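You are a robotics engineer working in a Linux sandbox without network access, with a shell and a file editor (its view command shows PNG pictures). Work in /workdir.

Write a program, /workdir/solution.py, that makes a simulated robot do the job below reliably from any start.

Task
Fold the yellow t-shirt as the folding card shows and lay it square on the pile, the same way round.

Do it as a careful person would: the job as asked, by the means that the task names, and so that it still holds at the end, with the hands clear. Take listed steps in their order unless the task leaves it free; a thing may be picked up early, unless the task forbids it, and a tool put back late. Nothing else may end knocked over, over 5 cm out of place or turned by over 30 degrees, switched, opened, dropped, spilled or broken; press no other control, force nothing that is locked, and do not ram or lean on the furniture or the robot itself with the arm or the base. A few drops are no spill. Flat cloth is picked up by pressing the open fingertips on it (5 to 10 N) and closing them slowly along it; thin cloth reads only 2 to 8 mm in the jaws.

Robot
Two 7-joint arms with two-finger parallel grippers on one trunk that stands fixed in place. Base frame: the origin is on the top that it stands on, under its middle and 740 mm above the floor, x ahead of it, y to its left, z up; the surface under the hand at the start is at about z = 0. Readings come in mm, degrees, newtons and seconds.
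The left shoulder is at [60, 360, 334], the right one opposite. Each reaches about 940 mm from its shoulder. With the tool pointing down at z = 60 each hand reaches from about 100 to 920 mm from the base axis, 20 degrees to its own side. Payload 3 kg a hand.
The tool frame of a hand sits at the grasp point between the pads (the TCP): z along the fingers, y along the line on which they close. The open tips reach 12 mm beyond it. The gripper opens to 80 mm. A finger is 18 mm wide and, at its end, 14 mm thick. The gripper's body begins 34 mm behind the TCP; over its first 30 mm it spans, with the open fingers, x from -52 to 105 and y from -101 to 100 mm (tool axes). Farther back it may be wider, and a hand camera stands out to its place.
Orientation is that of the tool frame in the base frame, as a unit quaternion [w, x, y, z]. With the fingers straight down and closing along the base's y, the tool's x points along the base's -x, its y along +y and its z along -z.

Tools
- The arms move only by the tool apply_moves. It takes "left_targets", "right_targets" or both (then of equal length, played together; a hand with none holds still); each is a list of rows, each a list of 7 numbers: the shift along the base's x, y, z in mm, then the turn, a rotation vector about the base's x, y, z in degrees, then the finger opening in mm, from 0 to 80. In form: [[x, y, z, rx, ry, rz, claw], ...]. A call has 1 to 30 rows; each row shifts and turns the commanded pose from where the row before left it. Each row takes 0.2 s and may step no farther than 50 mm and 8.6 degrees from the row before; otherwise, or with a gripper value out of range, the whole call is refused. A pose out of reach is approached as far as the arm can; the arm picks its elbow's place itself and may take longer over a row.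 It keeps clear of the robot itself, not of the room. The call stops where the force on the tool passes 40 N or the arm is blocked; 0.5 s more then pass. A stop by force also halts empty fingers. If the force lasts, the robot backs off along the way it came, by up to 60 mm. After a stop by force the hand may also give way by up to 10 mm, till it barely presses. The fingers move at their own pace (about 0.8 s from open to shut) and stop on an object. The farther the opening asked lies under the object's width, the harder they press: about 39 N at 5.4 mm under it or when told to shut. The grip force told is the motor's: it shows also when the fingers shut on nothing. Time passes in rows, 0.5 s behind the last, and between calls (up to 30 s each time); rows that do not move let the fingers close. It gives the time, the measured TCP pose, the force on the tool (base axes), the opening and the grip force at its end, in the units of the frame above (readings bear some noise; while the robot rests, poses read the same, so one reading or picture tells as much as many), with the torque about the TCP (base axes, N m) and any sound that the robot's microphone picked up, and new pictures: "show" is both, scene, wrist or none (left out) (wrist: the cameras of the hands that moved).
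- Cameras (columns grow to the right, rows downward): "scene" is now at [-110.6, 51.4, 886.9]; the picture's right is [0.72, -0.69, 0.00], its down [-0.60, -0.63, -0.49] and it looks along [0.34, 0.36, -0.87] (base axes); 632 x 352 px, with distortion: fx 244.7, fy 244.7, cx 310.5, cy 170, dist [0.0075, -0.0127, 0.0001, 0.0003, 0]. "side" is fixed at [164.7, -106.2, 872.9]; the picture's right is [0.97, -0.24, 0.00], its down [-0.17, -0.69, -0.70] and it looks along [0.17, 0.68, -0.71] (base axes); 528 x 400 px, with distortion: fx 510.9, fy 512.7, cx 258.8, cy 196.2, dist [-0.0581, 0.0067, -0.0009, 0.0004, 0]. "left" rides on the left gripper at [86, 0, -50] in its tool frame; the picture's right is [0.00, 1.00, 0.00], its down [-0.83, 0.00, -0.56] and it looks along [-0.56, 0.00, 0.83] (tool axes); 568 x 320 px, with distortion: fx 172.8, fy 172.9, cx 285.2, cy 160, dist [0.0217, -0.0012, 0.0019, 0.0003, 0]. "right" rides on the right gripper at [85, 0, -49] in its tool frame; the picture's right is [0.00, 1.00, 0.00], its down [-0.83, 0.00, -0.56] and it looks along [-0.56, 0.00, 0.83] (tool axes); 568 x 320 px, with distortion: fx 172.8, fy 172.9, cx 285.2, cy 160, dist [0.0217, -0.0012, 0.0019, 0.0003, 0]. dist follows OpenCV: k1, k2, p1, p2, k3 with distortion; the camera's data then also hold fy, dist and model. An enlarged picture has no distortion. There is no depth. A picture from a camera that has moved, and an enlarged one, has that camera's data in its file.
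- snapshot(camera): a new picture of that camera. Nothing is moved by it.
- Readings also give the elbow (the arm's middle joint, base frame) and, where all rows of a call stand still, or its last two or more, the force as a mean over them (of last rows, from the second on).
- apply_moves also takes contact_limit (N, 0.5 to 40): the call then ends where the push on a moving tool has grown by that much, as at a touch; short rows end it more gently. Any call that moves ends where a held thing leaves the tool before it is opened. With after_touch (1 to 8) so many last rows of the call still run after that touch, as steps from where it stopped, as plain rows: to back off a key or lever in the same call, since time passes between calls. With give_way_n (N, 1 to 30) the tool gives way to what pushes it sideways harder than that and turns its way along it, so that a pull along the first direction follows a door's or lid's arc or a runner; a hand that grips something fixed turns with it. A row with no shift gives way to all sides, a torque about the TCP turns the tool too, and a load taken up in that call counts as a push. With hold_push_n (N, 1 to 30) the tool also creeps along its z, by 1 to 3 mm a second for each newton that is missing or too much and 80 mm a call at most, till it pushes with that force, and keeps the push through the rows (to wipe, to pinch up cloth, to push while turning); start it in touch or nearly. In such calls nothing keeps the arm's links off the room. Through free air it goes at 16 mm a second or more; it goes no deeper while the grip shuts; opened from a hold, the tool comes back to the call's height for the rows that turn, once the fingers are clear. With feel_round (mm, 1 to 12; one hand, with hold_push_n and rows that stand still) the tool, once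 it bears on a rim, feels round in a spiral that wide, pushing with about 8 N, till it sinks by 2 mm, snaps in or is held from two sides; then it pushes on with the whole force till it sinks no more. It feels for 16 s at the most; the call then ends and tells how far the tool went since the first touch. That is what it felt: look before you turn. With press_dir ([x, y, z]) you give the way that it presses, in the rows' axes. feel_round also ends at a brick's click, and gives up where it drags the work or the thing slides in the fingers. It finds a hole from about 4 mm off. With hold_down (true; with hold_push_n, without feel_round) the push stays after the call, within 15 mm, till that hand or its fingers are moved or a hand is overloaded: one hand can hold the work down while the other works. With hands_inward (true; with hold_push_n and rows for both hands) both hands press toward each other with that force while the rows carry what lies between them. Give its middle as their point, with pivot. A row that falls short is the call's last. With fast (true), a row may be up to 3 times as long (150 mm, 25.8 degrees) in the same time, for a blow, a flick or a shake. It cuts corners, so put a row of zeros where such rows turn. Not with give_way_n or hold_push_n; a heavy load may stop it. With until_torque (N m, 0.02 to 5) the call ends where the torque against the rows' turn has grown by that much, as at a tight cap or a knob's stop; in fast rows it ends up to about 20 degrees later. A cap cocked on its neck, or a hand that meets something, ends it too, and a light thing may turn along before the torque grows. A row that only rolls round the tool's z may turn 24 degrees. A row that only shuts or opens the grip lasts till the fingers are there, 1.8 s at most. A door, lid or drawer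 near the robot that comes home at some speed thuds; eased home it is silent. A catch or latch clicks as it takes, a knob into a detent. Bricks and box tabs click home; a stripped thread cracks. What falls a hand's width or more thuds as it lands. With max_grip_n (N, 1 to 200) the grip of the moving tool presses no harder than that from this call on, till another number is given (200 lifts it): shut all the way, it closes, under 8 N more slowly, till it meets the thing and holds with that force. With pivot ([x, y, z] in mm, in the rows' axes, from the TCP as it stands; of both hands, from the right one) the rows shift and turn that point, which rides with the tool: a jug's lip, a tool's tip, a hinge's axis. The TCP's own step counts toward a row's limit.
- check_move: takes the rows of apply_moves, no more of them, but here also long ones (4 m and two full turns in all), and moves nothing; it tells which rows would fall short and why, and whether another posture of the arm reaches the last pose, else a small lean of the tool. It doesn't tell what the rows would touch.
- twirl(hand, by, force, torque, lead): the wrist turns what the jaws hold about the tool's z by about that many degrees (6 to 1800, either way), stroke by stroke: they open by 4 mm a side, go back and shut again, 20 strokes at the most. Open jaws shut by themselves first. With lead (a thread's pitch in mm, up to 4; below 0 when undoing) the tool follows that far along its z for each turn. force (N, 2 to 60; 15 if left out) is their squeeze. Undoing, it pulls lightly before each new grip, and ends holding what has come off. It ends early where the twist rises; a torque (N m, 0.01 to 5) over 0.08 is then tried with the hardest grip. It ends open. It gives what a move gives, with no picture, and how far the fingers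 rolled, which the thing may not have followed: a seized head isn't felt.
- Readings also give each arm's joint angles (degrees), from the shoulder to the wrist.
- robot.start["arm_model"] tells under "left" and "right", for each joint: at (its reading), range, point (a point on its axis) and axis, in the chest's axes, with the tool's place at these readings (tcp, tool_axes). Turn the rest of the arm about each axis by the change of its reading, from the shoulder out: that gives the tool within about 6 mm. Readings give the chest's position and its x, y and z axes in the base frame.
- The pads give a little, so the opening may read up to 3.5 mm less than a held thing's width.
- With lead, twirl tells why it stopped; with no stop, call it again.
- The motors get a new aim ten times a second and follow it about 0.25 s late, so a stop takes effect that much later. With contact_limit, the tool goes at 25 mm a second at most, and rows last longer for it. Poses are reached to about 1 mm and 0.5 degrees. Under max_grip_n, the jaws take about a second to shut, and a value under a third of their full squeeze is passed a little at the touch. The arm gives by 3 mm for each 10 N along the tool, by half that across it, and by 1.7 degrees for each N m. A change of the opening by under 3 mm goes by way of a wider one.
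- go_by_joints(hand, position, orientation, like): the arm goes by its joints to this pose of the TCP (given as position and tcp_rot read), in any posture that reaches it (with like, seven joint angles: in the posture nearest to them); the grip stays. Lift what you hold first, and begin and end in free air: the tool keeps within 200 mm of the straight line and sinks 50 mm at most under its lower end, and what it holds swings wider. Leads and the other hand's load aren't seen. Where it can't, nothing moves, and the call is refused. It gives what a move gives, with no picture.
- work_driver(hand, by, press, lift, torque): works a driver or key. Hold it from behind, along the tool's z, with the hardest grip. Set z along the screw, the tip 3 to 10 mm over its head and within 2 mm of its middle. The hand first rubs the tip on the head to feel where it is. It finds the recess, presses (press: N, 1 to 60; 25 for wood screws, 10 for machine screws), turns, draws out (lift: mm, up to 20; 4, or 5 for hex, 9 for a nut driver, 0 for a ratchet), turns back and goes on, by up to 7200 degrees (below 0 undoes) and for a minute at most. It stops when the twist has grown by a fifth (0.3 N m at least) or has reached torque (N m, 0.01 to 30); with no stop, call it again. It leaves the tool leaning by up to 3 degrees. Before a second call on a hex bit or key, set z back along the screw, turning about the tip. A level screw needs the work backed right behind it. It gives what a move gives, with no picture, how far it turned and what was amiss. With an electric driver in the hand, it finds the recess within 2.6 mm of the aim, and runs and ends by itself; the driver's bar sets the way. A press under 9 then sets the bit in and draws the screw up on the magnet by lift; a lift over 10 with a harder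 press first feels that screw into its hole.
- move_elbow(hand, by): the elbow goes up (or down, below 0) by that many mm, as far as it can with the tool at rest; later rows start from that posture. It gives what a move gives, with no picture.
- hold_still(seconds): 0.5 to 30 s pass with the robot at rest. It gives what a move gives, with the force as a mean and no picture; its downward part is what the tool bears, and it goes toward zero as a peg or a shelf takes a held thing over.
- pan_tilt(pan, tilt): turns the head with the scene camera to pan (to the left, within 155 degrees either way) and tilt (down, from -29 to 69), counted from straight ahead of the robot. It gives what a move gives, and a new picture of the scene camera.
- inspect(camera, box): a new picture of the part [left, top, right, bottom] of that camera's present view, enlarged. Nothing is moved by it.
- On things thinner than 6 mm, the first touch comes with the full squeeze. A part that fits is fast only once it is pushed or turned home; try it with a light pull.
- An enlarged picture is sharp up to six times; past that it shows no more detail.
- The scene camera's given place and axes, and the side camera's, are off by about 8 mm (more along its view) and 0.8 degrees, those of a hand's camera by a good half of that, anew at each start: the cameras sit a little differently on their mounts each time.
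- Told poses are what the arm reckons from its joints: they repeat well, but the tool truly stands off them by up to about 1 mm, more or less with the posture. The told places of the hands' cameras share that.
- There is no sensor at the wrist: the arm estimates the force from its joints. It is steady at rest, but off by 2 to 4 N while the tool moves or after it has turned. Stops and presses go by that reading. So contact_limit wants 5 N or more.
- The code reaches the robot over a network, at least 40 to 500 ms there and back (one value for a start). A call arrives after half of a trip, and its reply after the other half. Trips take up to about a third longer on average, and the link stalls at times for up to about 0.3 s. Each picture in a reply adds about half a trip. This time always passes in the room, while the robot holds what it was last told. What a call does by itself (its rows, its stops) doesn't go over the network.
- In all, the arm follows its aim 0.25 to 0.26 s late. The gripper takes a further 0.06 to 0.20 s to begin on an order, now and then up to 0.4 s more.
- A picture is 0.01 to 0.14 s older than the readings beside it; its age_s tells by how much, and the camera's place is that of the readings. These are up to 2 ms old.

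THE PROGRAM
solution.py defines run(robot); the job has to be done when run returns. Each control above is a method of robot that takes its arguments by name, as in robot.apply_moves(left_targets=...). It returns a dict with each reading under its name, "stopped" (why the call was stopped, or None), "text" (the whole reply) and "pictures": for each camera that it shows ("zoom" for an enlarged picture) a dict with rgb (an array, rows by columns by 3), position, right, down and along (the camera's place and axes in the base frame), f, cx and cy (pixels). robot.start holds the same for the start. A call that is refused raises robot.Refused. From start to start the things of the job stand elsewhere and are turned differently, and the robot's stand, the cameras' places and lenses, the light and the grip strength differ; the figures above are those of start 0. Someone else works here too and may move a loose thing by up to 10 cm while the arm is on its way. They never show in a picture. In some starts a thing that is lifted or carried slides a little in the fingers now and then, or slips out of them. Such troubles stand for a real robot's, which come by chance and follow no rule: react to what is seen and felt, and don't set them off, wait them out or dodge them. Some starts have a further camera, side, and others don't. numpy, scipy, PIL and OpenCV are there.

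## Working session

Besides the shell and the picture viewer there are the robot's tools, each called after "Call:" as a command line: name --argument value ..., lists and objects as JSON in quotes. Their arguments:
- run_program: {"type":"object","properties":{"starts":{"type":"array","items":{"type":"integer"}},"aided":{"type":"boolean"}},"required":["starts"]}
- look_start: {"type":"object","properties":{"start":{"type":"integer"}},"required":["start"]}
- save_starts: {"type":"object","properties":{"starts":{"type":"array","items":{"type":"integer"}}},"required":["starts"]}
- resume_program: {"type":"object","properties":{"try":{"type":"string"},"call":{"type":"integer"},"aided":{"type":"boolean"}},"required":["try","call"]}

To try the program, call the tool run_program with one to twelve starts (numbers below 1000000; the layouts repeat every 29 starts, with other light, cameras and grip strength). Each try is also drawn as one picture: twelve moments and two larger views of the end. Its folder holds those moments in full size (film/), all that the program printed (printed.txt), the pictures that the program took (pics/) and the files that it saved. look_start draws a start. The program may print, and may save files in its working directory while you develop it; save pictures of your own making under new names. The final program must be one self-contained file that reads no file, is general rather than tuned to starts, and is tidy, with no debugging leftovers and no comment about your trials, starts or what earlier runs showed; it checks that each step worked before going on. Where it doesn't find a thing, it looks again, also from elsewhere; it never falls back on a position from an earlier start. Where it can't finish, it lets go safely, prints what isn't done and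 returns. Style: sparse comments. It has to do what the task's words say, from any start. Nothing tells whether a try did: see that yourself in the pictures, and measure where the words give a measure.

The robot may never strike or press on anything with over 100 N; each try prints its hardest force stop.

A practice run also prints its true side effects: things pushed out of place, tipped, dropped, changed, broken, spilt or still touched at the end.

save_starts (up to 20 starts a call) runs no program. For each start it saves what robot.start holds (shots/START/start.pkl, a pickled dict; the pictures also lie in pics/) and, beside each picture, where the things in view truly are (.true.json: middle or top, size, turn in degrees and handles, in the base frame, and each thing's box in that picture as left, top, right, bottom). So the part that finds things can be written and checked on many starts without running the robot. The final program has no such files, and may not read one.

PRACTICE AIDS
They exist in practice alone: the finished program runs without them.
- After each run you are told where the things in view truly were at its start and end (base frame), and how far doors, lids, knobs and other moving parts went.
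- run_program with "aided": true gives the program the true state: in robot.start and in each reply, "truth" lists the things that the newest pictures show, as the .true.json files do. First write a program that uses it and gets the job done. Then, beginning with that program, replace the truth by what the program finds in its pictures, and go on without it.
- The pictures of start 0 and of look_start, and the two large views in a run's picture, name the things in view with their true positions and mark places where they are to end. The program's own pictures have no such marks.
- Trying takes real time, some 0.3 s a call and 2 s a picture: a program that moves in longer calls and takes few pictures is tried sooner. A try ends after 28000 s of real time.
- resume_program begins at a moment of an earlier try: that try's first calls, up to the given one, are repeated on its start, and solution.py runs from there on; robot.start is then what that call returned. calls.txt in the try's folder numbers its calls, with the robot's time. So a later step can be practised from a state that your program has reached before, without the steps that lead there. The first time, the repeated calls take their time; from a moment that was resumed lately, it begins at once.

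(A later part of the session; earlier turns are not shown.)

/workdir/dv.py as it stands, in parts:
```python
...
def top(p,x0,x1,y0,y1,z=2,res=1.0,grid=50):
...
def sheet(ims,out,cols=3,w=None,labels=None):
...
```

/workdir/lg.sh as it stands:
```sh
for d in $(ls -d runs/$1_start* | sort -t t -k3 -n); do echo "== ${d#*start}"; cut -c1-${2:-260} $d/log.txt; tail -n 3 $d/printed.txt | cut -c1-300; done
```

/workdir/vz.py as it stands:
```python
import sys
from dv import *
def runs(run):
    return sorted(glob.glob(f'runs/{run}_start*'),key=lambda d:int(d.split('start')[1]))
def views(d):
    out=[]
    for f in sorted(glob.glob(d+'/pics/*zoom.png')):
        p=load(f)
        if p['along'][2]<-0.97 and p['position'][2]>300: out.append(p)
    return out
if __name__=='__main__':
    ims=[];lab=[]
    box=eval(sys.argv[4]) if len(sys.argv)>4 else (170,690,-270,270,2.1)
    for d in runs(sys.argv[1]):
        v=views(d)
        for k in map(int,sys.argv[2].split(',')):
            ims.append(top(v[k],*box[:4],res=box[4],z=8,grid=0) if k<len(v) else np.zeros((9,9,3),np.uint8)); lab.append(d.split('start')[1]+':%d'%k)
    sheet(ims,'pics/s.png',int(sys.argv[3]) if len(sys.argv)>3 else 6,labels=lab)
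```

```bash
cd /workdir; cat > vv.py <<'E'
import sys
from vz import *
# usage: vv.py RUN 'k:cx,cy,half,z;...' cols px
ims=[];lab=[]
for d in runs(sys.argv[1]):
    v=views(d)
    for spec in sys.argv[2].split(';'):
        k,r=spec.split(':'); k=int(k); cx,cy,hf,z=map(float,r.split(','))
        ims.append(top(v[k],cx-hf,cx+hf,cy-hf,cy+hf,res=2*hf/int(sys.argv[4]),z=z,grid=0) if -len(v)<=k<len(v) else np.zeros((9,9,3),np.uint8)); lab.append(d.split('start')[1]+':%d'%k)
sheet(ims,'pics/s.png',int(sys.argv[3]),labels=lab)
E
python3 vv.py 016 '3:430,0,250,8;4:420,0,250,15;-1:340,360,200,50' 9 210; sh lg.sh 016 200 | grep -v "sleeve\|left hem" | sed 's/own_corners.*neck//' | grep -v 'shut \[([2-4][^(]*\]' | cut -c1-170
```

```text
== 12
{'f': 'sh', 't': 'side', 'd': 40}
   !! 53.7 ['right hand out of reach, approached as far as the arm can: row 4 (row 4: the arm would meet the other arm; short by 14.0 mm and 0.0 degrees)'] [0.2, 368.0, 6
right hem 75.0 {'': [622.0, 14.0, 2.0], 'top_z': 22.0}
  shut [(2.5, 43.7, 16.9), (2.0, 44.0, 16.6)]
halved 102.3 {'': [232.0, -33.0, 6.0], 'top_z': 36.0}
box 209 198
  shut [(5.5, 10.4, 21.5)]
   !! 114.0 ["left hand out of reach, approached as far as the arm can: row 1 (row 1: the arm would meet the robot's body; short by 11.0 mm and 0.0 degrees)"] [-89.0, 103
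placed 119.9 {'': [248.0, 294.0, 10.0], 'top_z': 104.0}
== 41
{'f': 'sh', 't': 'side', 'd': 55}
  shut [(1.9, 31.1, 14.4)]
   !! 59.6 ['right hand out of reach, approached as far as the arm can: row 4 (row 4: the arm would meet the other arm; short by 15.0 mm and 0.0 degrees)'] [1.0, 366.9, 6
right hem 80.2 {'': [637.0, 10.0, 2.0], 'top_z': 33.0}
  shut [(2.9, 29.2, 16.3), (6.7, 3.5, 16.6)]
halved 110.0 {'': [239.0, -20.0, 6.0], 'top_z': 44.0}
box 205 195
placed 130.4 {'': [255.0, 424.0, 52.0], 'top_z': 88.0}
== 70
{'f': 'sh', 't': 'crease', 'd': 40}
   !! 63.6 ['right hand out of reach, approached as far as the arm can: row 4 (row 4: the arm would meet the other arm; short by 17.0 mm and 0.0 degrees)'] [-0.1, 366.9, 
right hem 86.6 {'': [637.0, 11.0, 2.0], 'top_z': 31.0}
  shut [(3.1, 29.4, 16.9), (4.1, 30.1, 16.9)]
halved 117.6 {'': [241.0, -7.0, 18.0], 'top_z': 45.0}
box 203 210
   !! 131.3 ['left hand out of reach, approached as far as the arm can: row 19 (row 19: joint 4 at its end (1 is at the shoulder); short by 8.0 mm and 0.0 degrees)'] [-15
   !! 133.0 ["left hand out of reach, approached as far as the arm can: row 1 (row 1: the arm would meet the robot's body; short by 13.0 mm and 0.0 degrees)"] [-158.0, 11
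placed 140.7 {'': [243.0, 182.0, 20.0], 'top_z': 74.0}
== 99
{'f': 'sh', 't': 'crease', 'd': 55}
   !! 56.9 ['right hand out of reach, approached as far as the arm can: row 4 (row 4: the arm would meet the other arm; short by 15.0 mm and 0.0 degrees)'] [1.1, 367.0, 6
right hem 78.7 {'': [624.0, 19.0, 2.0], 'top_z': 23.0}
  shut [(2.6, 32.1, 16.5), (2.3, 32.0, 17.1)]
halved 107.6 {'': [220.0, -15.0, 6.0], 'top_z': 34.0}
box 209 191
  shut [(7.0, 15.6, 21.7)]
   !! 120.5 ['left hand out of reach, approached as far as the arm can: row 18 (row 18: joint 4 at its end (1 is at the shoulder); short by 7.0 mm and 0.0 degrees)'] [-17
   !! 121.7 ["left hand out of reach, approached as far as the arm can: row 2 (row 2: the arm would meet the robot's body; short by 9.0 mm and 0.0 degrees)"] [-156.9, 116
placed 128.9 {'': [239.0, 210.0, 6.0], 'top_z': 81.0}
== 128
{'f': 'sh', 't': 'corner', 'd': 55}
  shut [(0.0, 23.6, 14.7)]
  shut [(0.0, 0.0, 14.7)]
   !! 81.6 ['right hand out of reach, approached as far as the arm can: row 4 (row 4: the arm would meet the other arm; short by 12.0 mm and 0.0 degrees)'] [0.9, 368.1, 6
right hem 105.4 {'': [637.0, 14.0, 2.0], 'top_z': 40.0}
  shut [(2.7, 29.7, 16.9), (1.7, 30.2, 17.0)]
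halved 137.9 {'': [243.0, -15.0, 7.0], 'top_z': 37.0}
box 210 211
  shut [(7.4, 11.7, 21.8)]
   !! 151.5 ["left hand out of reach, approached as far as the arm can: row 18 (row 18: the arm would meet the robot's body; short by 17.0 mm and 1.0 degrees)"] [-113.9, 
   !! 153.0 ["left hand out of reach, approached as far as the arm can: row 1 (row 1: the arm would meet the robot's body; short by 4.0 mm and 0.0 degrees)"] [-99.9, 84.0
placed 160.3 {'': [240.0, 229.0, 6.0], 'top_z': 86.0}
== 157
{'f': 'sh', 't': 'side', 'd': 28}
   !! 57.0 ['right hand out of reach, approached as far as the arm can: row 4 (row 4: the arm would meet the other arm; short by 14.0 mm and 0.0 degrees)'] [-0.1, 366.9, 
right hem 77.4 {'': [637.0, 6.0, 2.0], 'top_z': 34.0}
  shut [(5.0, 13.6, 17.2), (4.3, 4.1, 16.3)]
   !! 97.8 ["right hand out of reach, approached as far as the arm can: row 4 (row 4: the arm would meet the robot's body; short by 21.0 mm and 0.0 degrees)"] [-11.0, 409
halved 106.0 {'': [239.0, -17.0, 6.0], 'top_z': 44.0}
box 204 205
placed 126.2 {'': [251.0, 426.0, 43.0], 'top_z': 75.0}
== 186
{'f': 'hem', 't': 'side', 'd': 40}
   !! 60.5 ['right hand out of reach, approached as far as the arm can: row 4 (row 4: the arm would meet the other arm; short by 17.0 mm and 0.0 degrees)'] [-0.1, 368.0, 
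right hem 81.5 {'': [637.0, 13.0, 2.0], 'top_z': 31.0}
  shut [(5.4, 6.7, 16.0), (2.6, 39.1, 19.1)]
halved 110.6 {'': [635.0, 13.0, 2.0], 'top_z': 46.0}
box 214 200
  shut [(6.7, 9.5, 21.5)]
placed 132.4 {'': [434.0, 358.0, 43.0], 'top_z': 85.0}
== 215
{'f': 'hem', 't': 'side', 'd': 55}
  shut [(0.0, 26.5, 14.1)]
  shut [(0.0, 26.6, 14.5)]
  shut [(1.8, 33.9, 14.5)]
   !! 71.9 ['right hand out of reach, approached as far as the arm can: row 4 (row 4: the arm would meet the other arm; short by 13.0 mm and 0.0 degrees)'] [-0.1, 368.0, 
right hem 92.4 {'': [634.0, 5.0, 2.0], 'top_z': 33.0}
  shut [(2.8, 32.9, 16.8), (3.2, 34.2, 19.9)]
halved 121.0 {'': [634.0, 5.0, 2.0], 'top_z': 44.0}
box 211 209
  shut [(6.2, 20.5, 20.9)]
placed 141.9 {'': [441.0, 351.0, 43.0], 'top_z': 106.0}
== 244
{'f': 'hem', 't': 'crease', 'd': 40}
  shut [(0.0, 25.2, 14.1)]
  shut [(0.0, 25.2, 14.2)]
  shut [(1.8, 32.8, 14.0)]
   !! 72.1 ['right hand out of reach, approached as far as the arm can: row 4 (row 4: the arm would meet the other arm; short by 12.0 mm and 0.0 degrees)'] [0.1, 368.0, 6
right hem 93.1 {'': [634.0, 2.0, 2.0], 'top_z': 25.0}
  shut [(2.6, 33.0, 16.7), (4.2, 33.2, 15.5)]
halved 121.9 {'': [634.0, 2.0, 2.0], 'top_z': 36.0}
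box 217 212
   !! 136.8 ["left hand out of reach, approached as far as the arm can: row 1 (row 1: the arm would meet the robot's body; short by 22.0 mm and 1.0 degrees)"] [-111.1, 11
   !! 137.7 ["left hand out of reach, approached as far as the arm can: row 1 (row 1: the arm would meet the robot's body; short by 15.0 mm and 0.0 degrees)"] [-110.0, 11
placed 145.2 {'': [285.0, 319.0, 28.0], 'top_z': 145.0}
== 273
{'f': 'hem', 't': 'crease', 'd': 55}
   !! 60.9 ['right hand out of reach, approached as far as the arm can: row 4 (row 4: the arm would meet the other arm; short by 17.0 mm and 0.0 degrees)'] [0.2, 367.2, 6
right hem 84.5 {'': [627.0, 20.0, 2.0], 'top_z': 24.0}
  shut [(6.8, 4.2, 16.6), (6.0, 5.5, 16.1)]
halved 116.2 {'': [622.0, 23.0, 2.0], 'top_z': 48.0}
box 210 190
  shut [(9.4, 28.3, 19.3)]
   !! 132.7 ['stopped in row 29 (left hand): the arm was blocked (forearm on something outside); the commanded pose is now the measured one'] [-123.1, 515.2, 556.0] [-3.1
   !! 134.3 ['stopped in row 1 (left hand): the arm was blocked (forearm on something outside); the commanded pose is now the measured one'] [-123.1, 515.2, 556.0] [-3.1,
   !! 137.2 ['stopped in row 2 (left hand): the arm was blocked (forearm on something outside); the commanded pose is now the measured one'] [-124.2, 515.0, 555.2] [-3.1,
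placed 140.6 {'': [264.0, 364.0, 43.0], 'top_z': 132.0}
== 302
{'f': 'hem', 't': 'collar', 'd': 50}
   !! 62.8 ['right hand out of reach, approached as far as the arm can: row 4 (row 4: the arm would meet the other arm; short by 15.0 mm and 0.0 degrees)'] [0.0, 367.9, 6
right hem 86.5 {'': [626.0, 14.0, 2.0], 'top_z': 24.0}
  shut [(3.7, 20.7, 16.5), (6.2, 15.3, 17.0)]
halved 119.2 {'': [625.0, 14.0, 2.0], 'top_z': 54.0}
box 215 193
  shut [(0.0, 16.7, 21.1)]
  shut [(0.0, 15.0, 20.6)]
  shut [(0.0, 16.7, 19.7)]
   !! 152.7 ['stopped in row 21 (left hand): the arm was blocked; the commanded pose is now the measured one'] [48.0, 509.0, 624.8] [-2.2, -364.0, 655.0]
   !! 155.4 ['stopped in row 3 (left hand): the arm was blocked (forearm on something outside); the commanded pose is now the measured one'] [28.9, 508.9, 622.9] [-2.2, -
   !! 159.1 ['stopped in row 2 (left hand): the arm was blocked (forearm on something outside); the commanded pose is now the measured one'] [13.2, 508.0, 621.1] [-2.2, -
placed 165.2 {'': [609.0, 13.0, 2.0], 'top_z': 44.0}
== 331
{'f': 'hem', 't': 'corner', 'd': 55}
   !! 63.0 ['right hand out of reach, approached as far as the arm can: row 4 (row 4: the arm would meet the other arm; short by 18.0 mm and 0.0 degrees)'] [0.1, 368.0, 6
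right hem 85.8 {'': [637.0, 6.0, 2.0], 'top_z': 36.0}
  shut [(6.8, 3.8, 17.7), (4.1, 20.9, 17.2)]
halved 117.0 {'': [635.0, 5.0, 2.0], 'top_z': 46.0}
box 209 200
  shut [(6.8, 13.7, 29.6)]
   !! 137.0 ['stopped in row 6 (left hand): the arm was blocked (forearm on something outside); the commanded pose is now the measured one'] [-213.0, 515.1, 423.0] [-3.0,
   !! 138.9 ["left hand out of reach, approached as far as the arm can: row 1 (row 1: the arm would meet the robot's body; short by 13.0 mm and 0.0 degrees)", 'stopped in
   !! 141.9 ['stopped in row 2 (left hand): the arm was blocked; the commanded pose is now the measured one'] [-213.0, 515.0, 423.9] [-3.0, -364.0, 655.2]
placed 145.9 {'': [205.0, 348.0, 2.0], 'top_z': 106.0}
```

View /workdir/pics/s.png

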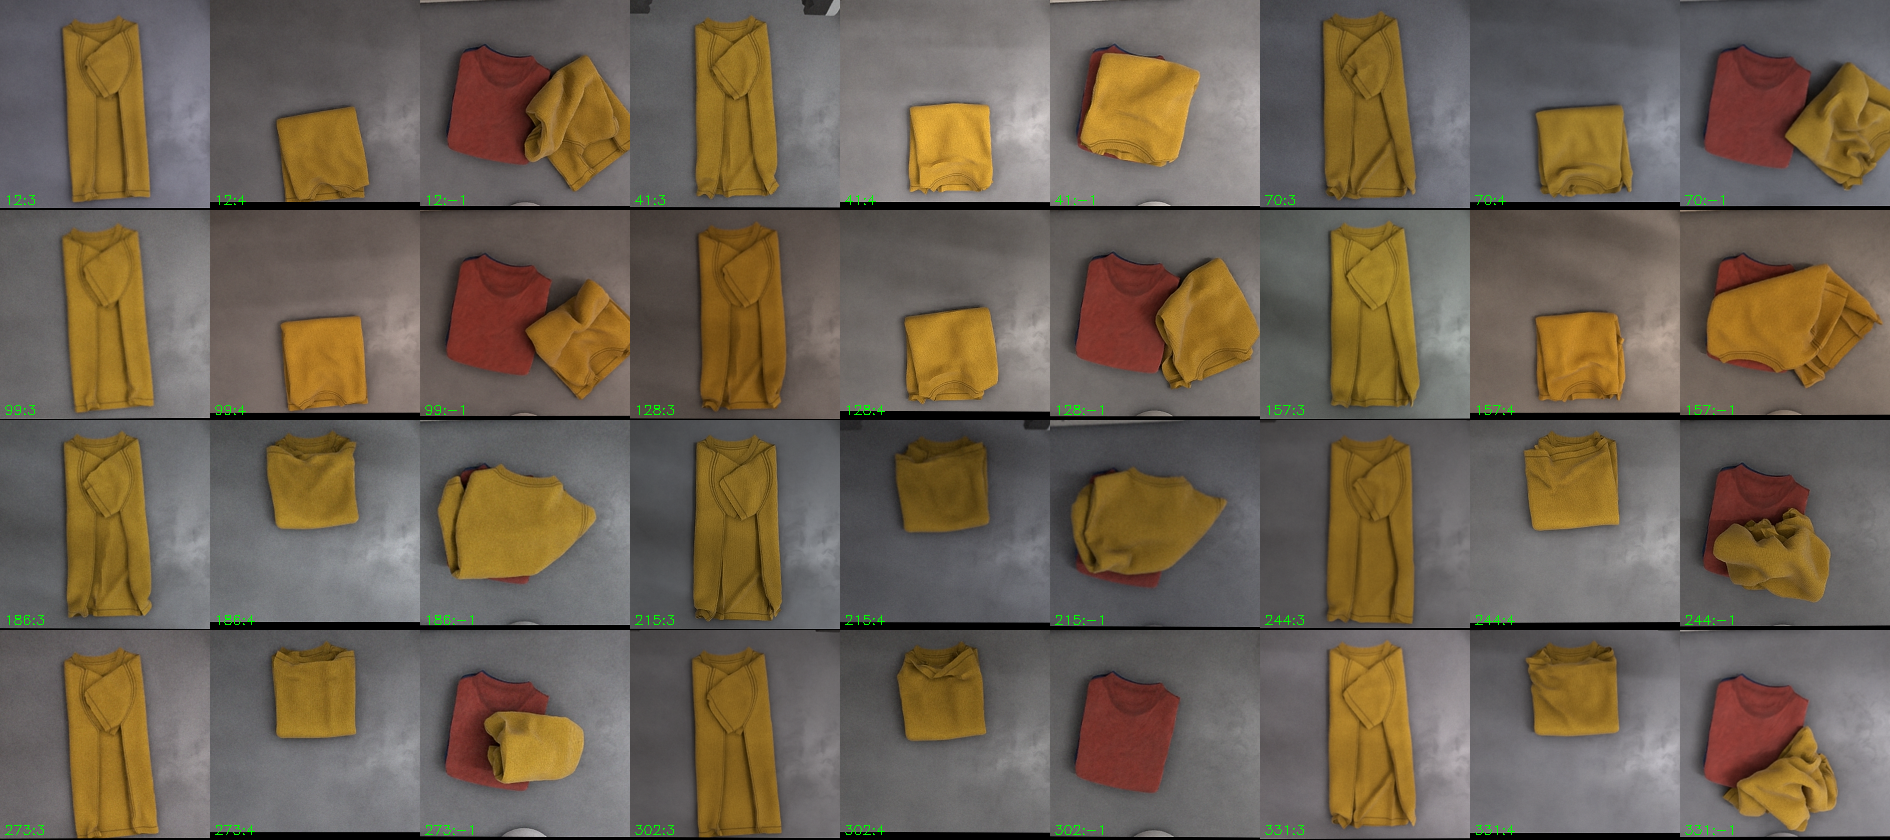

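```bash
cd /workdir; ls; cat lib0.py lib1.py lib2.py lib3.py ids.py
```

```text
dv.py
e1.py
e10.py
e2.py
e3.py
e4.py
e5.py
e6.py
e7.py
e8.py
e9.py
ids.py
lay.py
lg.sh
lib0.py
lib1.py
lib2.py
lib3.py
mkids.py
pics
runs
sh.py
shots
solution.py
st.py
start0
summ.py
vv.py
vz.py
import time
import numpy as np
from scipy.spatial.transform import Rotation as Rot

DOWN = np.diag([-1.0, 1.0, -1.0])

def note(*a):
    with open('log.txt', 'a') as f:
        print(*a, file=f)

def rv(v):
    return Rot.from_rotvec(np.asarray(v, float), degrees=True).as_matrix()

def down(yaw=0.0, lean=(0, 0, 0)):
    return rv(lean) @ rv([0, 0, yaw]) @ DOWN

class Bot:
    def __init__(self, robot):
        self.r = robot
        self.s = robot.start
        self.gap = {h: (80.0 if self.s[h + '_finger_gap'] > 70 else 0.0 if self.s[h+'_grasp_force']>5 else self.s[h + '_finger_gap']) for h in ('left', 'right')}
        self.t0 = time.time()

    def pose(self, h):
        w, x, y, z = self.s[h + '_tcp_rot']
        return np.array(self.s[h + '_position'], float), Rot.from_quat([x, y, z, w]).as_matrix()

    def log(self, tag, h):
        s = self.s
        note(f"{tag}: t={s['clock']} wall={time.time()-self.t0:.0f} p={s[h+'_position']} F={s[h+'_contact_force']} gap={s[h+'_finger_gap']} g={s[h+'_grasp_force']} stop={str(s['stopped'])[:90]}")

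    def play(self, rows, **kw):
        n = max(len(v) for v in rows.values())
        for i in range(0, n, 30):
            self.s = self.r.apply_moves(**{h + '_targets': v[i:i + 30] for h, v in rows.items()}, **kw)
            if self.s['stopped'] or 'short' in self.s['text']:
                note('   !!', self.s['clock'], [l[:260] for l in self.s['text'].split('\n') if 'short' in l or 'stopped' in l], self.s['left_elbow'], self.s['right_elbow'])
                break
        return self.s

    def path(self, h, pts, step=45.0, turn=8.0, gap=None, **kw):
        p, R = self.pose(h)
        if gap is not None:
            self.gap[h] = gap
        rows = []
        for q, Q in pts:
            q = np.asarray(q, float)
            Q = R if Q is None else Q
            w = Rot.from_matrix(Q @ R.T).as_rotvec(degrees=True)
            n = int(max(1, np.ceil(np.linalg.norm(q - p) / step), np.ceil(np.linalg.norm(w) / turn)))
            rows += [[*map(float, (q - p) / n), *map(float, w / n), self.gap[h]]] * n
            p, R = q, Q
        return self.play({h: rows}, **kw)

    def go(self, h, q, Q=None, **kw):
        return self.path(h, [(q, Q)], **kw)

    def grip(self, h, gaps, **kw):
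        self.gap[h] = gaps[-1]
        return self.play({h: [[0, 0, 0, 0, 0, 0, float(g)] for g in gaps]}, **kw)

    def look(self, cam, P, half=100):
        p = self.s['pictures'].get(cam) if cam in ('left', 'right') else self.r.start['pictures'].get(cam)
        if p is None:
            p = self.r.snapshot(camera=cam)['pictures'][cam]
        q = np.asarray(P, float) - p['position']
        z = q @ p['along']
        u, v = p['cx'] + p['f'] * (q @ p['right']) / z, p['cy'] + p['f'] * (q @ p['down']) / z
        H, W = p['rgb'].shape[:2]
        a = half * p['f'] / z
        box = [max(0, u - a * 1.3), max(0, v - a), min(W, u + a * 1.3), min(H, v + a)]
        r = self.r.inspect(camera=cam, box=[int(b) for b in box])
        for t in r.get('truth', []) or []:
            if 'yellow' in t['name']:
                note('   truth', {k: v for k, v in t.items() if k not in ('name', 'box')})
        return r

    def both(self, segs, step=30.0, turn=8.0, **kw):
        """segs: list of {hand: (p, R or None)}"""
        hands = list(segs[0])
        cur = {h: self.pose(h) for h in hands}
        rows = {h: [] for h in hands}
        for seg in segs:
            d = {}
            for h in hands:
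                p, R = cur[h]
                q, Q = seg[h]
                q = np.asarray(q, float)
                Q = R if Q is None else Q
                d[h] = (q - p, Rot.from_matrix(Q @ R.T).as_rotvec(degrees=True))
                cur[h] = (q, Q)
            n = int(max(1, *[np.ceil(np.linalg.norm(v[0]) / step) for v in d.values()], *[np.ceil(np.linalg.norm(v[1]) / turn) for v in d.values()]))
            for h in hands:
                rows[h] += [[*map(float, d[h][0] / n), *map(float, d[h][1] / n), float(self.gap[h])]] * n
        return self.play(rows, **kw)

    def grips(self, hands, gaps, **kw):
        for h in hands:
            self.gap[h] = gaps[-1]
        return self.play({h: [[0, 0, 0, 0, 0, 0, float(g)] for g in gaps] for h in hands}, **kw)

def un(v):
    v = np.asarray(v, float); return v / np.linalg.norm(v)
def P3(p, z):
    return np.array([p[0], p[1], z], float)
def yaw_for(n, near):
    y = np.degrees(np.arctan2(n[1], n[0])) - 90
    return y + 180 * np.round((near - y) / 180)
H = ('left', 'right'); S = {'left': 1, 'right': -1}
PARK = {'left': [380, 420, 380], 'right': [380, -360, 380]}

def truth(b, name='yellow'):
    for t in b.s.get('truth', []):
        if name in t['name']:
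            return t


def park(b, lift=130):
    p = {h: b.pose(h)[0] for h in H}
    b.both([{h: (P3(p[h], max(p[h][2], lift)), None) for h in H}, {h: (P3(p[h] * .5 + np.array(PARK[h]) * .5, 330), None) for h in H}, {h: (PARK[h], down(0)) for h in H}], step=45)
    if b.s['stopped']: b.log('PARK', 'left')

def view(b, tag, y=0, x=500):
    park(b)
    b.go('left', [x, y, 400], down(0, [0, 25, 0]), gap=80, show='wrist')
    t = truth(b); note(tag, b.s['clock'], {k: t[k] for k in ('own_corners', 'neck', 'top_z', 'lies_open')})
    b.r.inspect(camera='left', box=[150, 15, 420, 240])
    b.go('left', PARK['left'], down(0))
    return t

def jaw(b, hs):
    for h in hs:
        b.r.inspect(camera=h, box=[205, 165, 365, 275])

def pinch(b, G, gap=30, out=4, style=0):
    C = {h: np.array(e[:2]) + np.array(n) * (out - gap / 2) for h, (e, n, y) in G.items()}
    for h in G: b.gap[h] = gap
    b.both([{h: (P3(C[h], 260), down(G[h][2])) for h in G}, {h: (P3(C[h], 60), None) for h in G}, {h: (P3(C[h], 19), None) for h in G}], step=45)
    if b.s['stopped']: [b.log('near', h) for h in G]
    b.grips(list(G), [gap] * 3, hold_push_n=7)
    t0 = b.s['clock']
    k = 1 if style in (1, 3) else 3
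    rows = {h: [[*(-np.array(G[h][1]) * gap / 2 / k), 0, 0, 0, 0, gap * (1 - (i + 1) / k)] for i in range(k)] + [[0] * 7] * 2 for h in G}
    for h in G: b.gap[h] = 0
    kw = dict(hold_push_n=7) if style < 2 else {}
    if style == 4: kw = dict(hold_push_n=7, max_grip_n=40)
    b.play(rows, **kw)
    note('shut', style, round(b.s['clock'] - t0, 1), [(b.s[h + '_finger_gap'], b.s[h + '_grasp_force'], b.s[h + '_position'][2]) for h in G], b.s['stopped'])
    if min(b.s[h + '_grasp_force'] for h in G) < 25:
        b.grips(list(G), [0, 0], max_grip_n=60)
        note('  again', round(b.s['clock'] - t0, 1), [(b.s[h + '_finger_gap'], b.s[h + '_grasp_force']) for h in G])
    return {h: b.pose(h)[0][:2] for h in G}

def mirror(p, o, n):
    return p - 2 * ((p - o) @ n) * n

def flip(b, c, lane=0):
    O = np.array([205., -16]); a = np.radians(4.1)
    U = np.array([np.cos(a), np.sin(a)]); V = np.array([-np.sin(a), np.cos(a)])
    v = c['gv']; ut = np.interp(v, [66, 140, 252], [440, 411, 346])
    G = {}
    for h in H:
        n = U * np.cos(np.radians(30)) + S[h] * V * np.sin(np.radians(30))
        G[h] = (O + ut * U + S[h] * v * V, n, yaw_for(n, -60 * S[h]))
    A = pinch(b, G, out=30 - c['deep'], style=c['style'])
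    half = np.linalg.norm(A['left'] - A['right']) / 2
    R2 = {h: down(-90 * S[h]) for h in H}
    s = c['slack']; d = ut - 376
    P = lambda x, z, sl, RR=None: {h: ([x, lane + S[h] * (half - sl / 2), z], RR[h] if RR else None) for h in H}
    b.both([{h: (P3(A[h] - S[h] * V * s / 2, 45), None) for h in H}, P(560, 100, s), P(580, 250, s, R2), P(650, 410 + d, s), P(680, 410 + d, s)], step=30)
    b.both([P(675, 375 + d, s), P(560, 280, s), P(420, 150, s), P(340, 70, s), P(305 - d, 45, s * c['keep']), P(290 - d, 28, s * c['keep'])], step=25)
    if b.s['stopped']: [b.log('laid', h) for h in H]
    b.grips(H, [36, 36])
    return view(b, 'flipped')

ST = [12, 41, 70, 99, 128, 157, 186, 215, 244, 273, 302, 331]
def dirv(deg):
    return np.array([np.cos(np.radians(deg)), np.sin(np.radians(deg))])

def view2(b, tag, y=0, x=500, side=True):
    park(b)
    b.go('left', [x, y, 400], down(0, [0, 25, 0]), gap=80)
    r = b.r.inspect(camera='left', box=[170, 25, 400, 225])
    b.s['truth'] = r.get('truth'); t = truth(b)
    if t: note(tag, b.s['clock'], {k: t[k] for k in ('own_corners', 'neck', 'top_z')})
    b.go('left', PARK['left'], down(0))
    return t

def pinch2(b, G):
    """G: hand -> dict(e, n, yaw, depth, gap)"""
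    C = {h: g['e'] + g['n'] * (g['gap'] / 2 - g['depth']) for h, g in G.items()}
    for h in G: b.gap[h] = G[h]['gap']
    b.both([{h: (P3(C[h], 260), down(G[h]['yaw'])) for h in G}, {h: (P3(C[h], 60), None) for h in G}, {h: (P3(C[h], G[h].get('z', 19)), None) for h in G}], step=45)
    if b.s['stopped']: [b.log('near', h) for h in G]
    b.play({h: [[0] * 6 + [G[h]['gap']]] * 3 for h in G}, hold_push_n=7)
    k = 3
    rows = {h: [[*(-g['n'] * g['gap'] / 2 / k * g.get('slide', 1)), 0, 0, 0, 0, g['gap'] * (1 - (i + 1) / k)] for i in range(k)] + [[0] * 7] * 2 for h, g in G.items()}
    for h in G: b.gap[h] = 0
    b.play(rows, hold_push_n=7)
    note('  shut', [(b.s[h + '_finger_gap'], b.s[h + '_grasp_force'], b.s[h + '_position'][2]) for h in G], b.s['stopped'])
    return {h: b.pose(h)[0][:2] for h in G}

def fold2(b, A, B, c):
    """c: hand -> dict(z, lean, dyaw), plus c['rel']"""
    D = {h: un(B[h] - A[h]) for h in A}; R0 = {h: b.pose(h)[1] for h in A}
    segs = []
    for s in (0.1, 0.25, 0.4, 0.5, 0.6, 0.75, 0.88, 1.0):
        seg = {}
        for h in A:
            L = np.linalg.norm(B[h] - A[h]); f = np.clip((s - .15) / .6, 0, 1)
            z = 18 + (c[h]['z'] - 18) * s + c.get('k', .9) * L * min(s, 1 - s)
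            seg[h] = (P3(A[h] + (B[h] - A[h]) * s, z), rv(np.array([-D[h][1], D[h][0], 0]) * c[h]['lean'] * f) @ rv([0, 0, c[h]['dyaw'] * f]) @ R0[h])
        segs.append(seg)
    b.both(segs, step=25)
    if b.s['stopped']: [b.log('folded', h) for h in A]
    rel = c['rel']
    row = lambda h, d, dz, g: [*(D[h] * d), dz, 0, 0, 0, g]
    if rel == 'wide':
        b.play({h: [row(h, 8, 0, g) for g in (16, 32, 48, 64, 80)] for h in A})
    elif rel == 'plain':
        b.play({h: [row(h, 0, 0, 70)] * 2 for h in A})
    elif rel == 'wipe':
        b.play({h: [row(h, 8, 0, g) for g in (16, 32, 48, 64, 80)] + [row(h, 10, 0, 80)] * 4 for h in A})
    elif rel == 'fwd':
        b.play({h: [row(h, 3, 0, 10)] + [row(h, 30, 6, 80)] * 3 for h in A})
    elif rel == 'up':
        b.play({h: [row(h, 0, 0, 14)] * 2 + [row(h, 30, 15, 14)] * 2 for h in A})
    for h in A: b.gap[h] = 80 if rel != 'up' else 14
    b.both([{h: (b.pose(h)[0] + [*(D[h] * 20), 50], None) for h in A}], step=25)

O = np.array([205., -16]); U = dirv(4.1); V0 = dirv(94.1)
def W(u, v): return O + u * U + v * V0
def N(a): return np.cos(np.radians(a)) * U + np.sin(np.radians(a)) * V0

def firm(b, G):
    for k in range(3):
        A = pinch2(b, G)
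        if all(b.s[h + '_finger_gap'] > 1.2 for h in G): return A
        b.grips(list(G), [40, 40])
        b.both([{h: (P3(A[h], 80), None) for h in G}])
        for h in G: G[h]['depth'] += 4; G[h]['gap'] += 4
    return A

def peek(b, tag, h='left'):
    p = b.pose(h)[0]
    b.path(h, [(P3(p, max(p[2], 150)), None), ([500, 0 if h == 'left' else -30, 400], down(0, [0, 25, 0]))], gap=80)
    r = b.r.inspect(camera=h, box=[170, 25, 400, 225])
    b.s['truth'] = r.get('truth'); t = truth(b)
    if t: note(tag, b.s['clock'], {k: t[k] for k in ('own_corners', 'neck', 'top_z')})
    return t

BASE = {'left': np.array([60., 360]), 'right': np.array([60., -360])}
PARK = {'left': [470, 300, 380], 'right': [470, -320, 380]}
def quat(R):
    x, y, z, w = Rot.from_matrix(R).as_quat(); return [float(w), float(x), float(y), float(z)]
def jump(b, h, p, yaw=0, lean=(0, 0, 0)):
    d = np.array(p[:2]) - BASE[h]; az = np.degrees(np.arctan2(d[1], d[0]))
    like = [-az * S[h], 0, 0, 120, 0, 60, (yaw - az) * S[h]]
    try:
        b.s = b.r.go_by_joints(hand=h, position=[float(v) for v in p], orientation=quat(down(yaw, lean)), like=[float(v) for v in like])
        if b.s['stopped']: note('   !!jump', h, b.s['stopped'][:100], b.s[h + '_elbow'])
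    except b.r.Refused as e:
        note('   !!refused', h, str(e)[:150]); b.go(h, p, down(yaw, lean))

def park(b, hands=H):
    hs = [h for h in hands if np.linalg.norm(b.pose(h)[0] - PARK[h]) > 20]
    if not hs: return
    up = {}
    for h in hs:
        p, R = b.pose(h); d = p[:2] - BASE[h]; r = np.linalg.norm(d)
        q = BASE[h] + d / r * np.clip(r, 340, 600) + [0, 25 * S[h]]
        up[h] = (P3(q, max(p[2], 200)), None)
    b.both([{h: (P3(b.pose(h)[0], max(b.pose(h)[0][2], 110)), None) for h in hs}, up], step=45)
    for h in hs: jump(b, h, PARK[h])

def peek(b, tag, h='left', y=0, x=500):
    p = b.pose(h)[0]
    if p[2] < 150: b.path(h, [(P3(p, 110), None), (P3(p * .7 + np.array([x, y, 0]) * .3, 200), None)])
    jump(b, h, [x, y, 400], 0, [0, 25, 0])
    b.grip(h, [80])
    r = b.r.inspect(camera=h, box=[170, 25, 400, 225])
    b.s['truth'] = r.get('truth'); t = truth(b)
    if t: note(tag, b.s['clock'], {k: t[k] for k in ('own_corners', 'neck', 'top_z')})
    return t

def pinch2(b, G):
    C = {h: g['e'] + g['n'] * (g['gap'] / 2 - g['depth']) for h, g in G.items()}
    R = {h: rv(np.array([-g['n'][1], g['n'][0], 0]) * g.get('lean', 0)) @ down(g['yaw']) for h, g in G.items()}
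    for h in G: b.gap[h] = G[h]['gap']
    z = {h: G[h].get('z', 19) for h in G}
    segs = [{h: (P3(C[h], z[h] + 45), R[h]) for h in G}, {h: (P3(C[h], z[h]), None) for h in G}]
    if max(np.linalg.norm(b.pose(h)[0][:2] - C[h]) for h in G) > 60:
        out = {h: BASE[h] + un(C[h] - BASE[h]) * max(np.linalg.norm(C[h] - BASE[h]), 380) for h in G}
        if len(G) == 2: out = {h: out[h] + [0, 30 * S[h]] for h in G}
        segs.insert(0, {h: (P3(out[h], z[h] + 190), R[h]) for h in G})
    b.both(segs, step=45)
    b.play({h: [[0] * 6 + [G[h]['gap']]] * 3 for h in G}, hold_push_n=7)
    k = 3
    rows = {h: [[*(-g['n'] * g['gap'] / 2 / k * g.get('slide', 1)), 0, 0, 0, 0, g['gap'] * (1 - (i + 1) / k)] for i in range(k)] + [[0] * 7] * 2 for h, g in G.items()}
    for h in G: b.gap[h] = 0
    b.play(rows, hold_push_n=7)
    note('  shut', [(b.s[h + '_finger_gap'], b.s[h + '_grasp_force'], b.s[h + '_position'][2]) for h in G])
    return {h: b.pose(h)[0][:2] for h in G}

def sides(b):
    for side in H:
        V = V0 * S[side]; s = S[side]
        G = {side: dict(e=W(346, 252 * s), n=V, yaw=yaw_for(V, 0), depth=36, gap=40)}
        A = firm(b, G)
        B = {h: mirror(A[h], O + 92 * V, V) for h in A}
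        fold2(b, A, B, {side: dict(z=55, lean=40, dyaw=0), 'rel': 'plain', 'k': .7})
        t = peek(b, side + ' sleeve', side)
        k = np.array(t['own_corners'][0 if side == 'left' else 1][:2])
        n = N(120 * s); dyaw = -40 * s
        G = {side: dict(e=k + U * 3, n=n, yaw=yaw_for(n, -dyaw / 2), depth=36, gap=40)}
        A = firm(b, G)
        goal = mirror(W(0, 166 * s) + A[side] - k, O + 94 * V, V)
        fold2(b, A, {side: goal}, {side: dict(z=45, lean=32, dyaw=dyaw), 'rel': 'plain', 'k': .6})
        t = peek(b, side + ' hem', side)
        park(b, [side])
    return t

def outline(b, h='right'):
    """yellow pixels of the last zoom on the plane z"""
    p = b.r.inspect(camera=h, box=[170, 25, 400, 225])['pictures']['zoom']
    im = p['rgb'].astype(float); m = (im[..., 0] > 1.7 * im[..., 2] + 10) & (im[..., 1] > .55 * im[..., 0]) & (im[..., 0] > 50)
    import cv2
    n, lab, st, _ = cv2.connectedComponentsWithStats(m.astype(np.uint8)); m = lab == 1 + np.argmax(st[1:, 4])
    v, u = np.nonzero(m)
    d = np.outer((u - p['cx']) / p['f'], p['right']) + np.outer((v - p['cy']) / p['f'], p['down']) + p['along']
    return (p['position'] + d * ((10 - p['position'][2]) / d[:, 2:3]))[:, :2]

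IDS = {"[[322.4, 437.9, 331.8], [235.7, 438.0, 382.1], [470.8, 63.8, 339.9]]": 0, "[[403.5, 523.0, 299.3], [315.9, 522.9, 349.0], [493.9, 117.7, 333.2]]": 1, "[[527.2, 263.6, 288.0], [441.4, 263.5, 338.4], [481.7, -270.2, 377.1]]": 2, "[[613.2, 109.5, 294.8], [527.3, 108.9, 345.3], [399.4, -324.6, 390.9]]": 3, "[[555.7, 414.1, 331.3], [471.0, 413.7, 380.3], [561.7, -92.9, 319.1]]": 4, "[[637.9, 212.8, 339.7], [551.0, 213.1, 390.1], [401.7, -178.5, 377.5]]": 5, "[[457.3, 491.9, 249.3], [370.3, 491.8, 299.5], [468.7, -12.8, 333.9]]": 6, "[[429.2, 535.0, 342.3], [343.4, 534.1, 392.6], [515.4, 92.6, 312.5]]": 7, "[[490.6, 172.9, 308.0], [403.9, 172.5, 358.1], [419.7, -196.7, 298.0]]": 8, "[[388.3, 547.7, 273.8], [302.6, 548.5, 324.2], [465.6, 99.1, 391.3]]": 9, "[[623.1, 220.2, 266.6], [537.4, 220.3, 316.9], [392.3, -213.3, 347.3]]": 10, "[[614.2, 288.3, 236.3], [528.0, 287.5, 286.9], [448.3, -239.6, 297.0]]": 11, "[[571.6, 278.2, 341.5], [486.2, 278.1, 391.8], [538.9, -204.9, 338.2]]": 12, "[[550.4, 259.6, 342.0], [464.9, 259.6, 392.3], [480.9, -274.3, 364.6]]": 13, "[[430.9, 471.7, 342.1], [344.5, 472.3, 392.4], [398.4, 30.4, 376.5]]": 14, "[[609.1, 295.8, 302.5], [522.5, 295.5, 352.8], [531.1, -283.6, 386.5]]": 15, "[[520.1, 222.8, 261.2], [433.7, 222.1, 311.6], [409.2, -260.5, 303.6]]": 16, "[[669.8, 51.5, 270.4], [584.3, 51.2, 320.8], [416.1, -447.3, 315.9]]": 17, "[[408.5, 456.7, 251.3], [322.1, 457.0, 301.6], [452.8, 18.7, 334.1]]": 18, "[[371.8, 467.0, 259.9], [285.8, 466.2, 310.1], [519.3, -21.9, 362.4]]": 19, "[[342.5, 445.4, 306.2], [256.5, 446.3, 356.3], [444.5, -20.6, 376.1]]": 20, "[[467.0, 482.6, 297.6], [380.6, 482.1, 348.1], [397.1, 30.7, 393.2]]": 21, "[[587.5, 286.3, 325.6], [501.1, 285.6, 376.2], [525.8, -230.1, 287.5]]": 22, "[[611.6, 246.0, 327.9], [525.4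, 245.7, 378.1], [443.0, -228.4, 326.3]]": 23, "[[620.3, 211.3, 329.6], [533.3, 211.2, 380.0], [457.5, -279.9, 378.9]]": 24, "[[505.6, 404.6, 339.6], [419.8, 404.4, 389.6], [469.2, -77.3, 379.1]]": 25, "[[651.0, 164.4, 316.5], [564.2, 164.7, 366.9], [439.8, -430.7, 329.4]]": 26, "[[449.9, 530.6, 342.3], [363.2, 531.1, 392.3], [431.7, 35.6, 388.6]]": 27, "[[410.3, 449.9, 285.7], [323.8, 450.4, 335.8], [475.2, 59.0, 359.2]]": 28, "[[552.5, 244.3, 313.3], [466.3, 244.0, 363.5], [507.4, -280.5, 370.1]]": 41, "[[636.0, 216.1, 246.1], [549.8, 216.8, 296.4], [466.2, -232.5, 359.3]]": 70, "[[605.7, 203.9, 281.0], [520.1, 204.3, 331.4], [492.4, -233.3, 308.7]]": 99, "[[597.0, 218.1, 274.5], [511.0, 218.0, 324.4], [545.6, -296.9, 333.6]]": 128, "[[496.5, 209.6, 293.9], [410.8, 208.7, 344.2], [563.7, -225.9, 328.9]]": 157, "[[604.7, 237.7, 275.7], [518.7, 237.3, 326.2], [436.7, -213.7, 383.2]]": 186, "[[609.8, 214.0, 260.1], [523.0, 213.9, 310.3], [453.5, -262.6, 360.3]]": 215, "[[533.3, 170.8, 277.8], [446.7, 171.4, 328.0], [426.7, -203.2, 389.4]]": 244, "[[598.3, 322.0, 326.8], [511.5, 322.2, 377.0], [458.1, -266.5, 284.5]]": 273, "[[613.2, 223.2, 263.5], [526.5, 223.2, 313.5], [484.8, -296.3, 307.3]]": 302, "[[565.4, 233.5, 334.5], [479.8, 234.0, 385.0], [532.8, -282.1, 378.4]]": 331}
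def start_id(robot):
    s = robot.start
    return IDS.get(str([s["left_position"], s["pictures"]["left"]["position"].tolist(), s["pictures"]["right"]["position"].tolist()]), -1)
```

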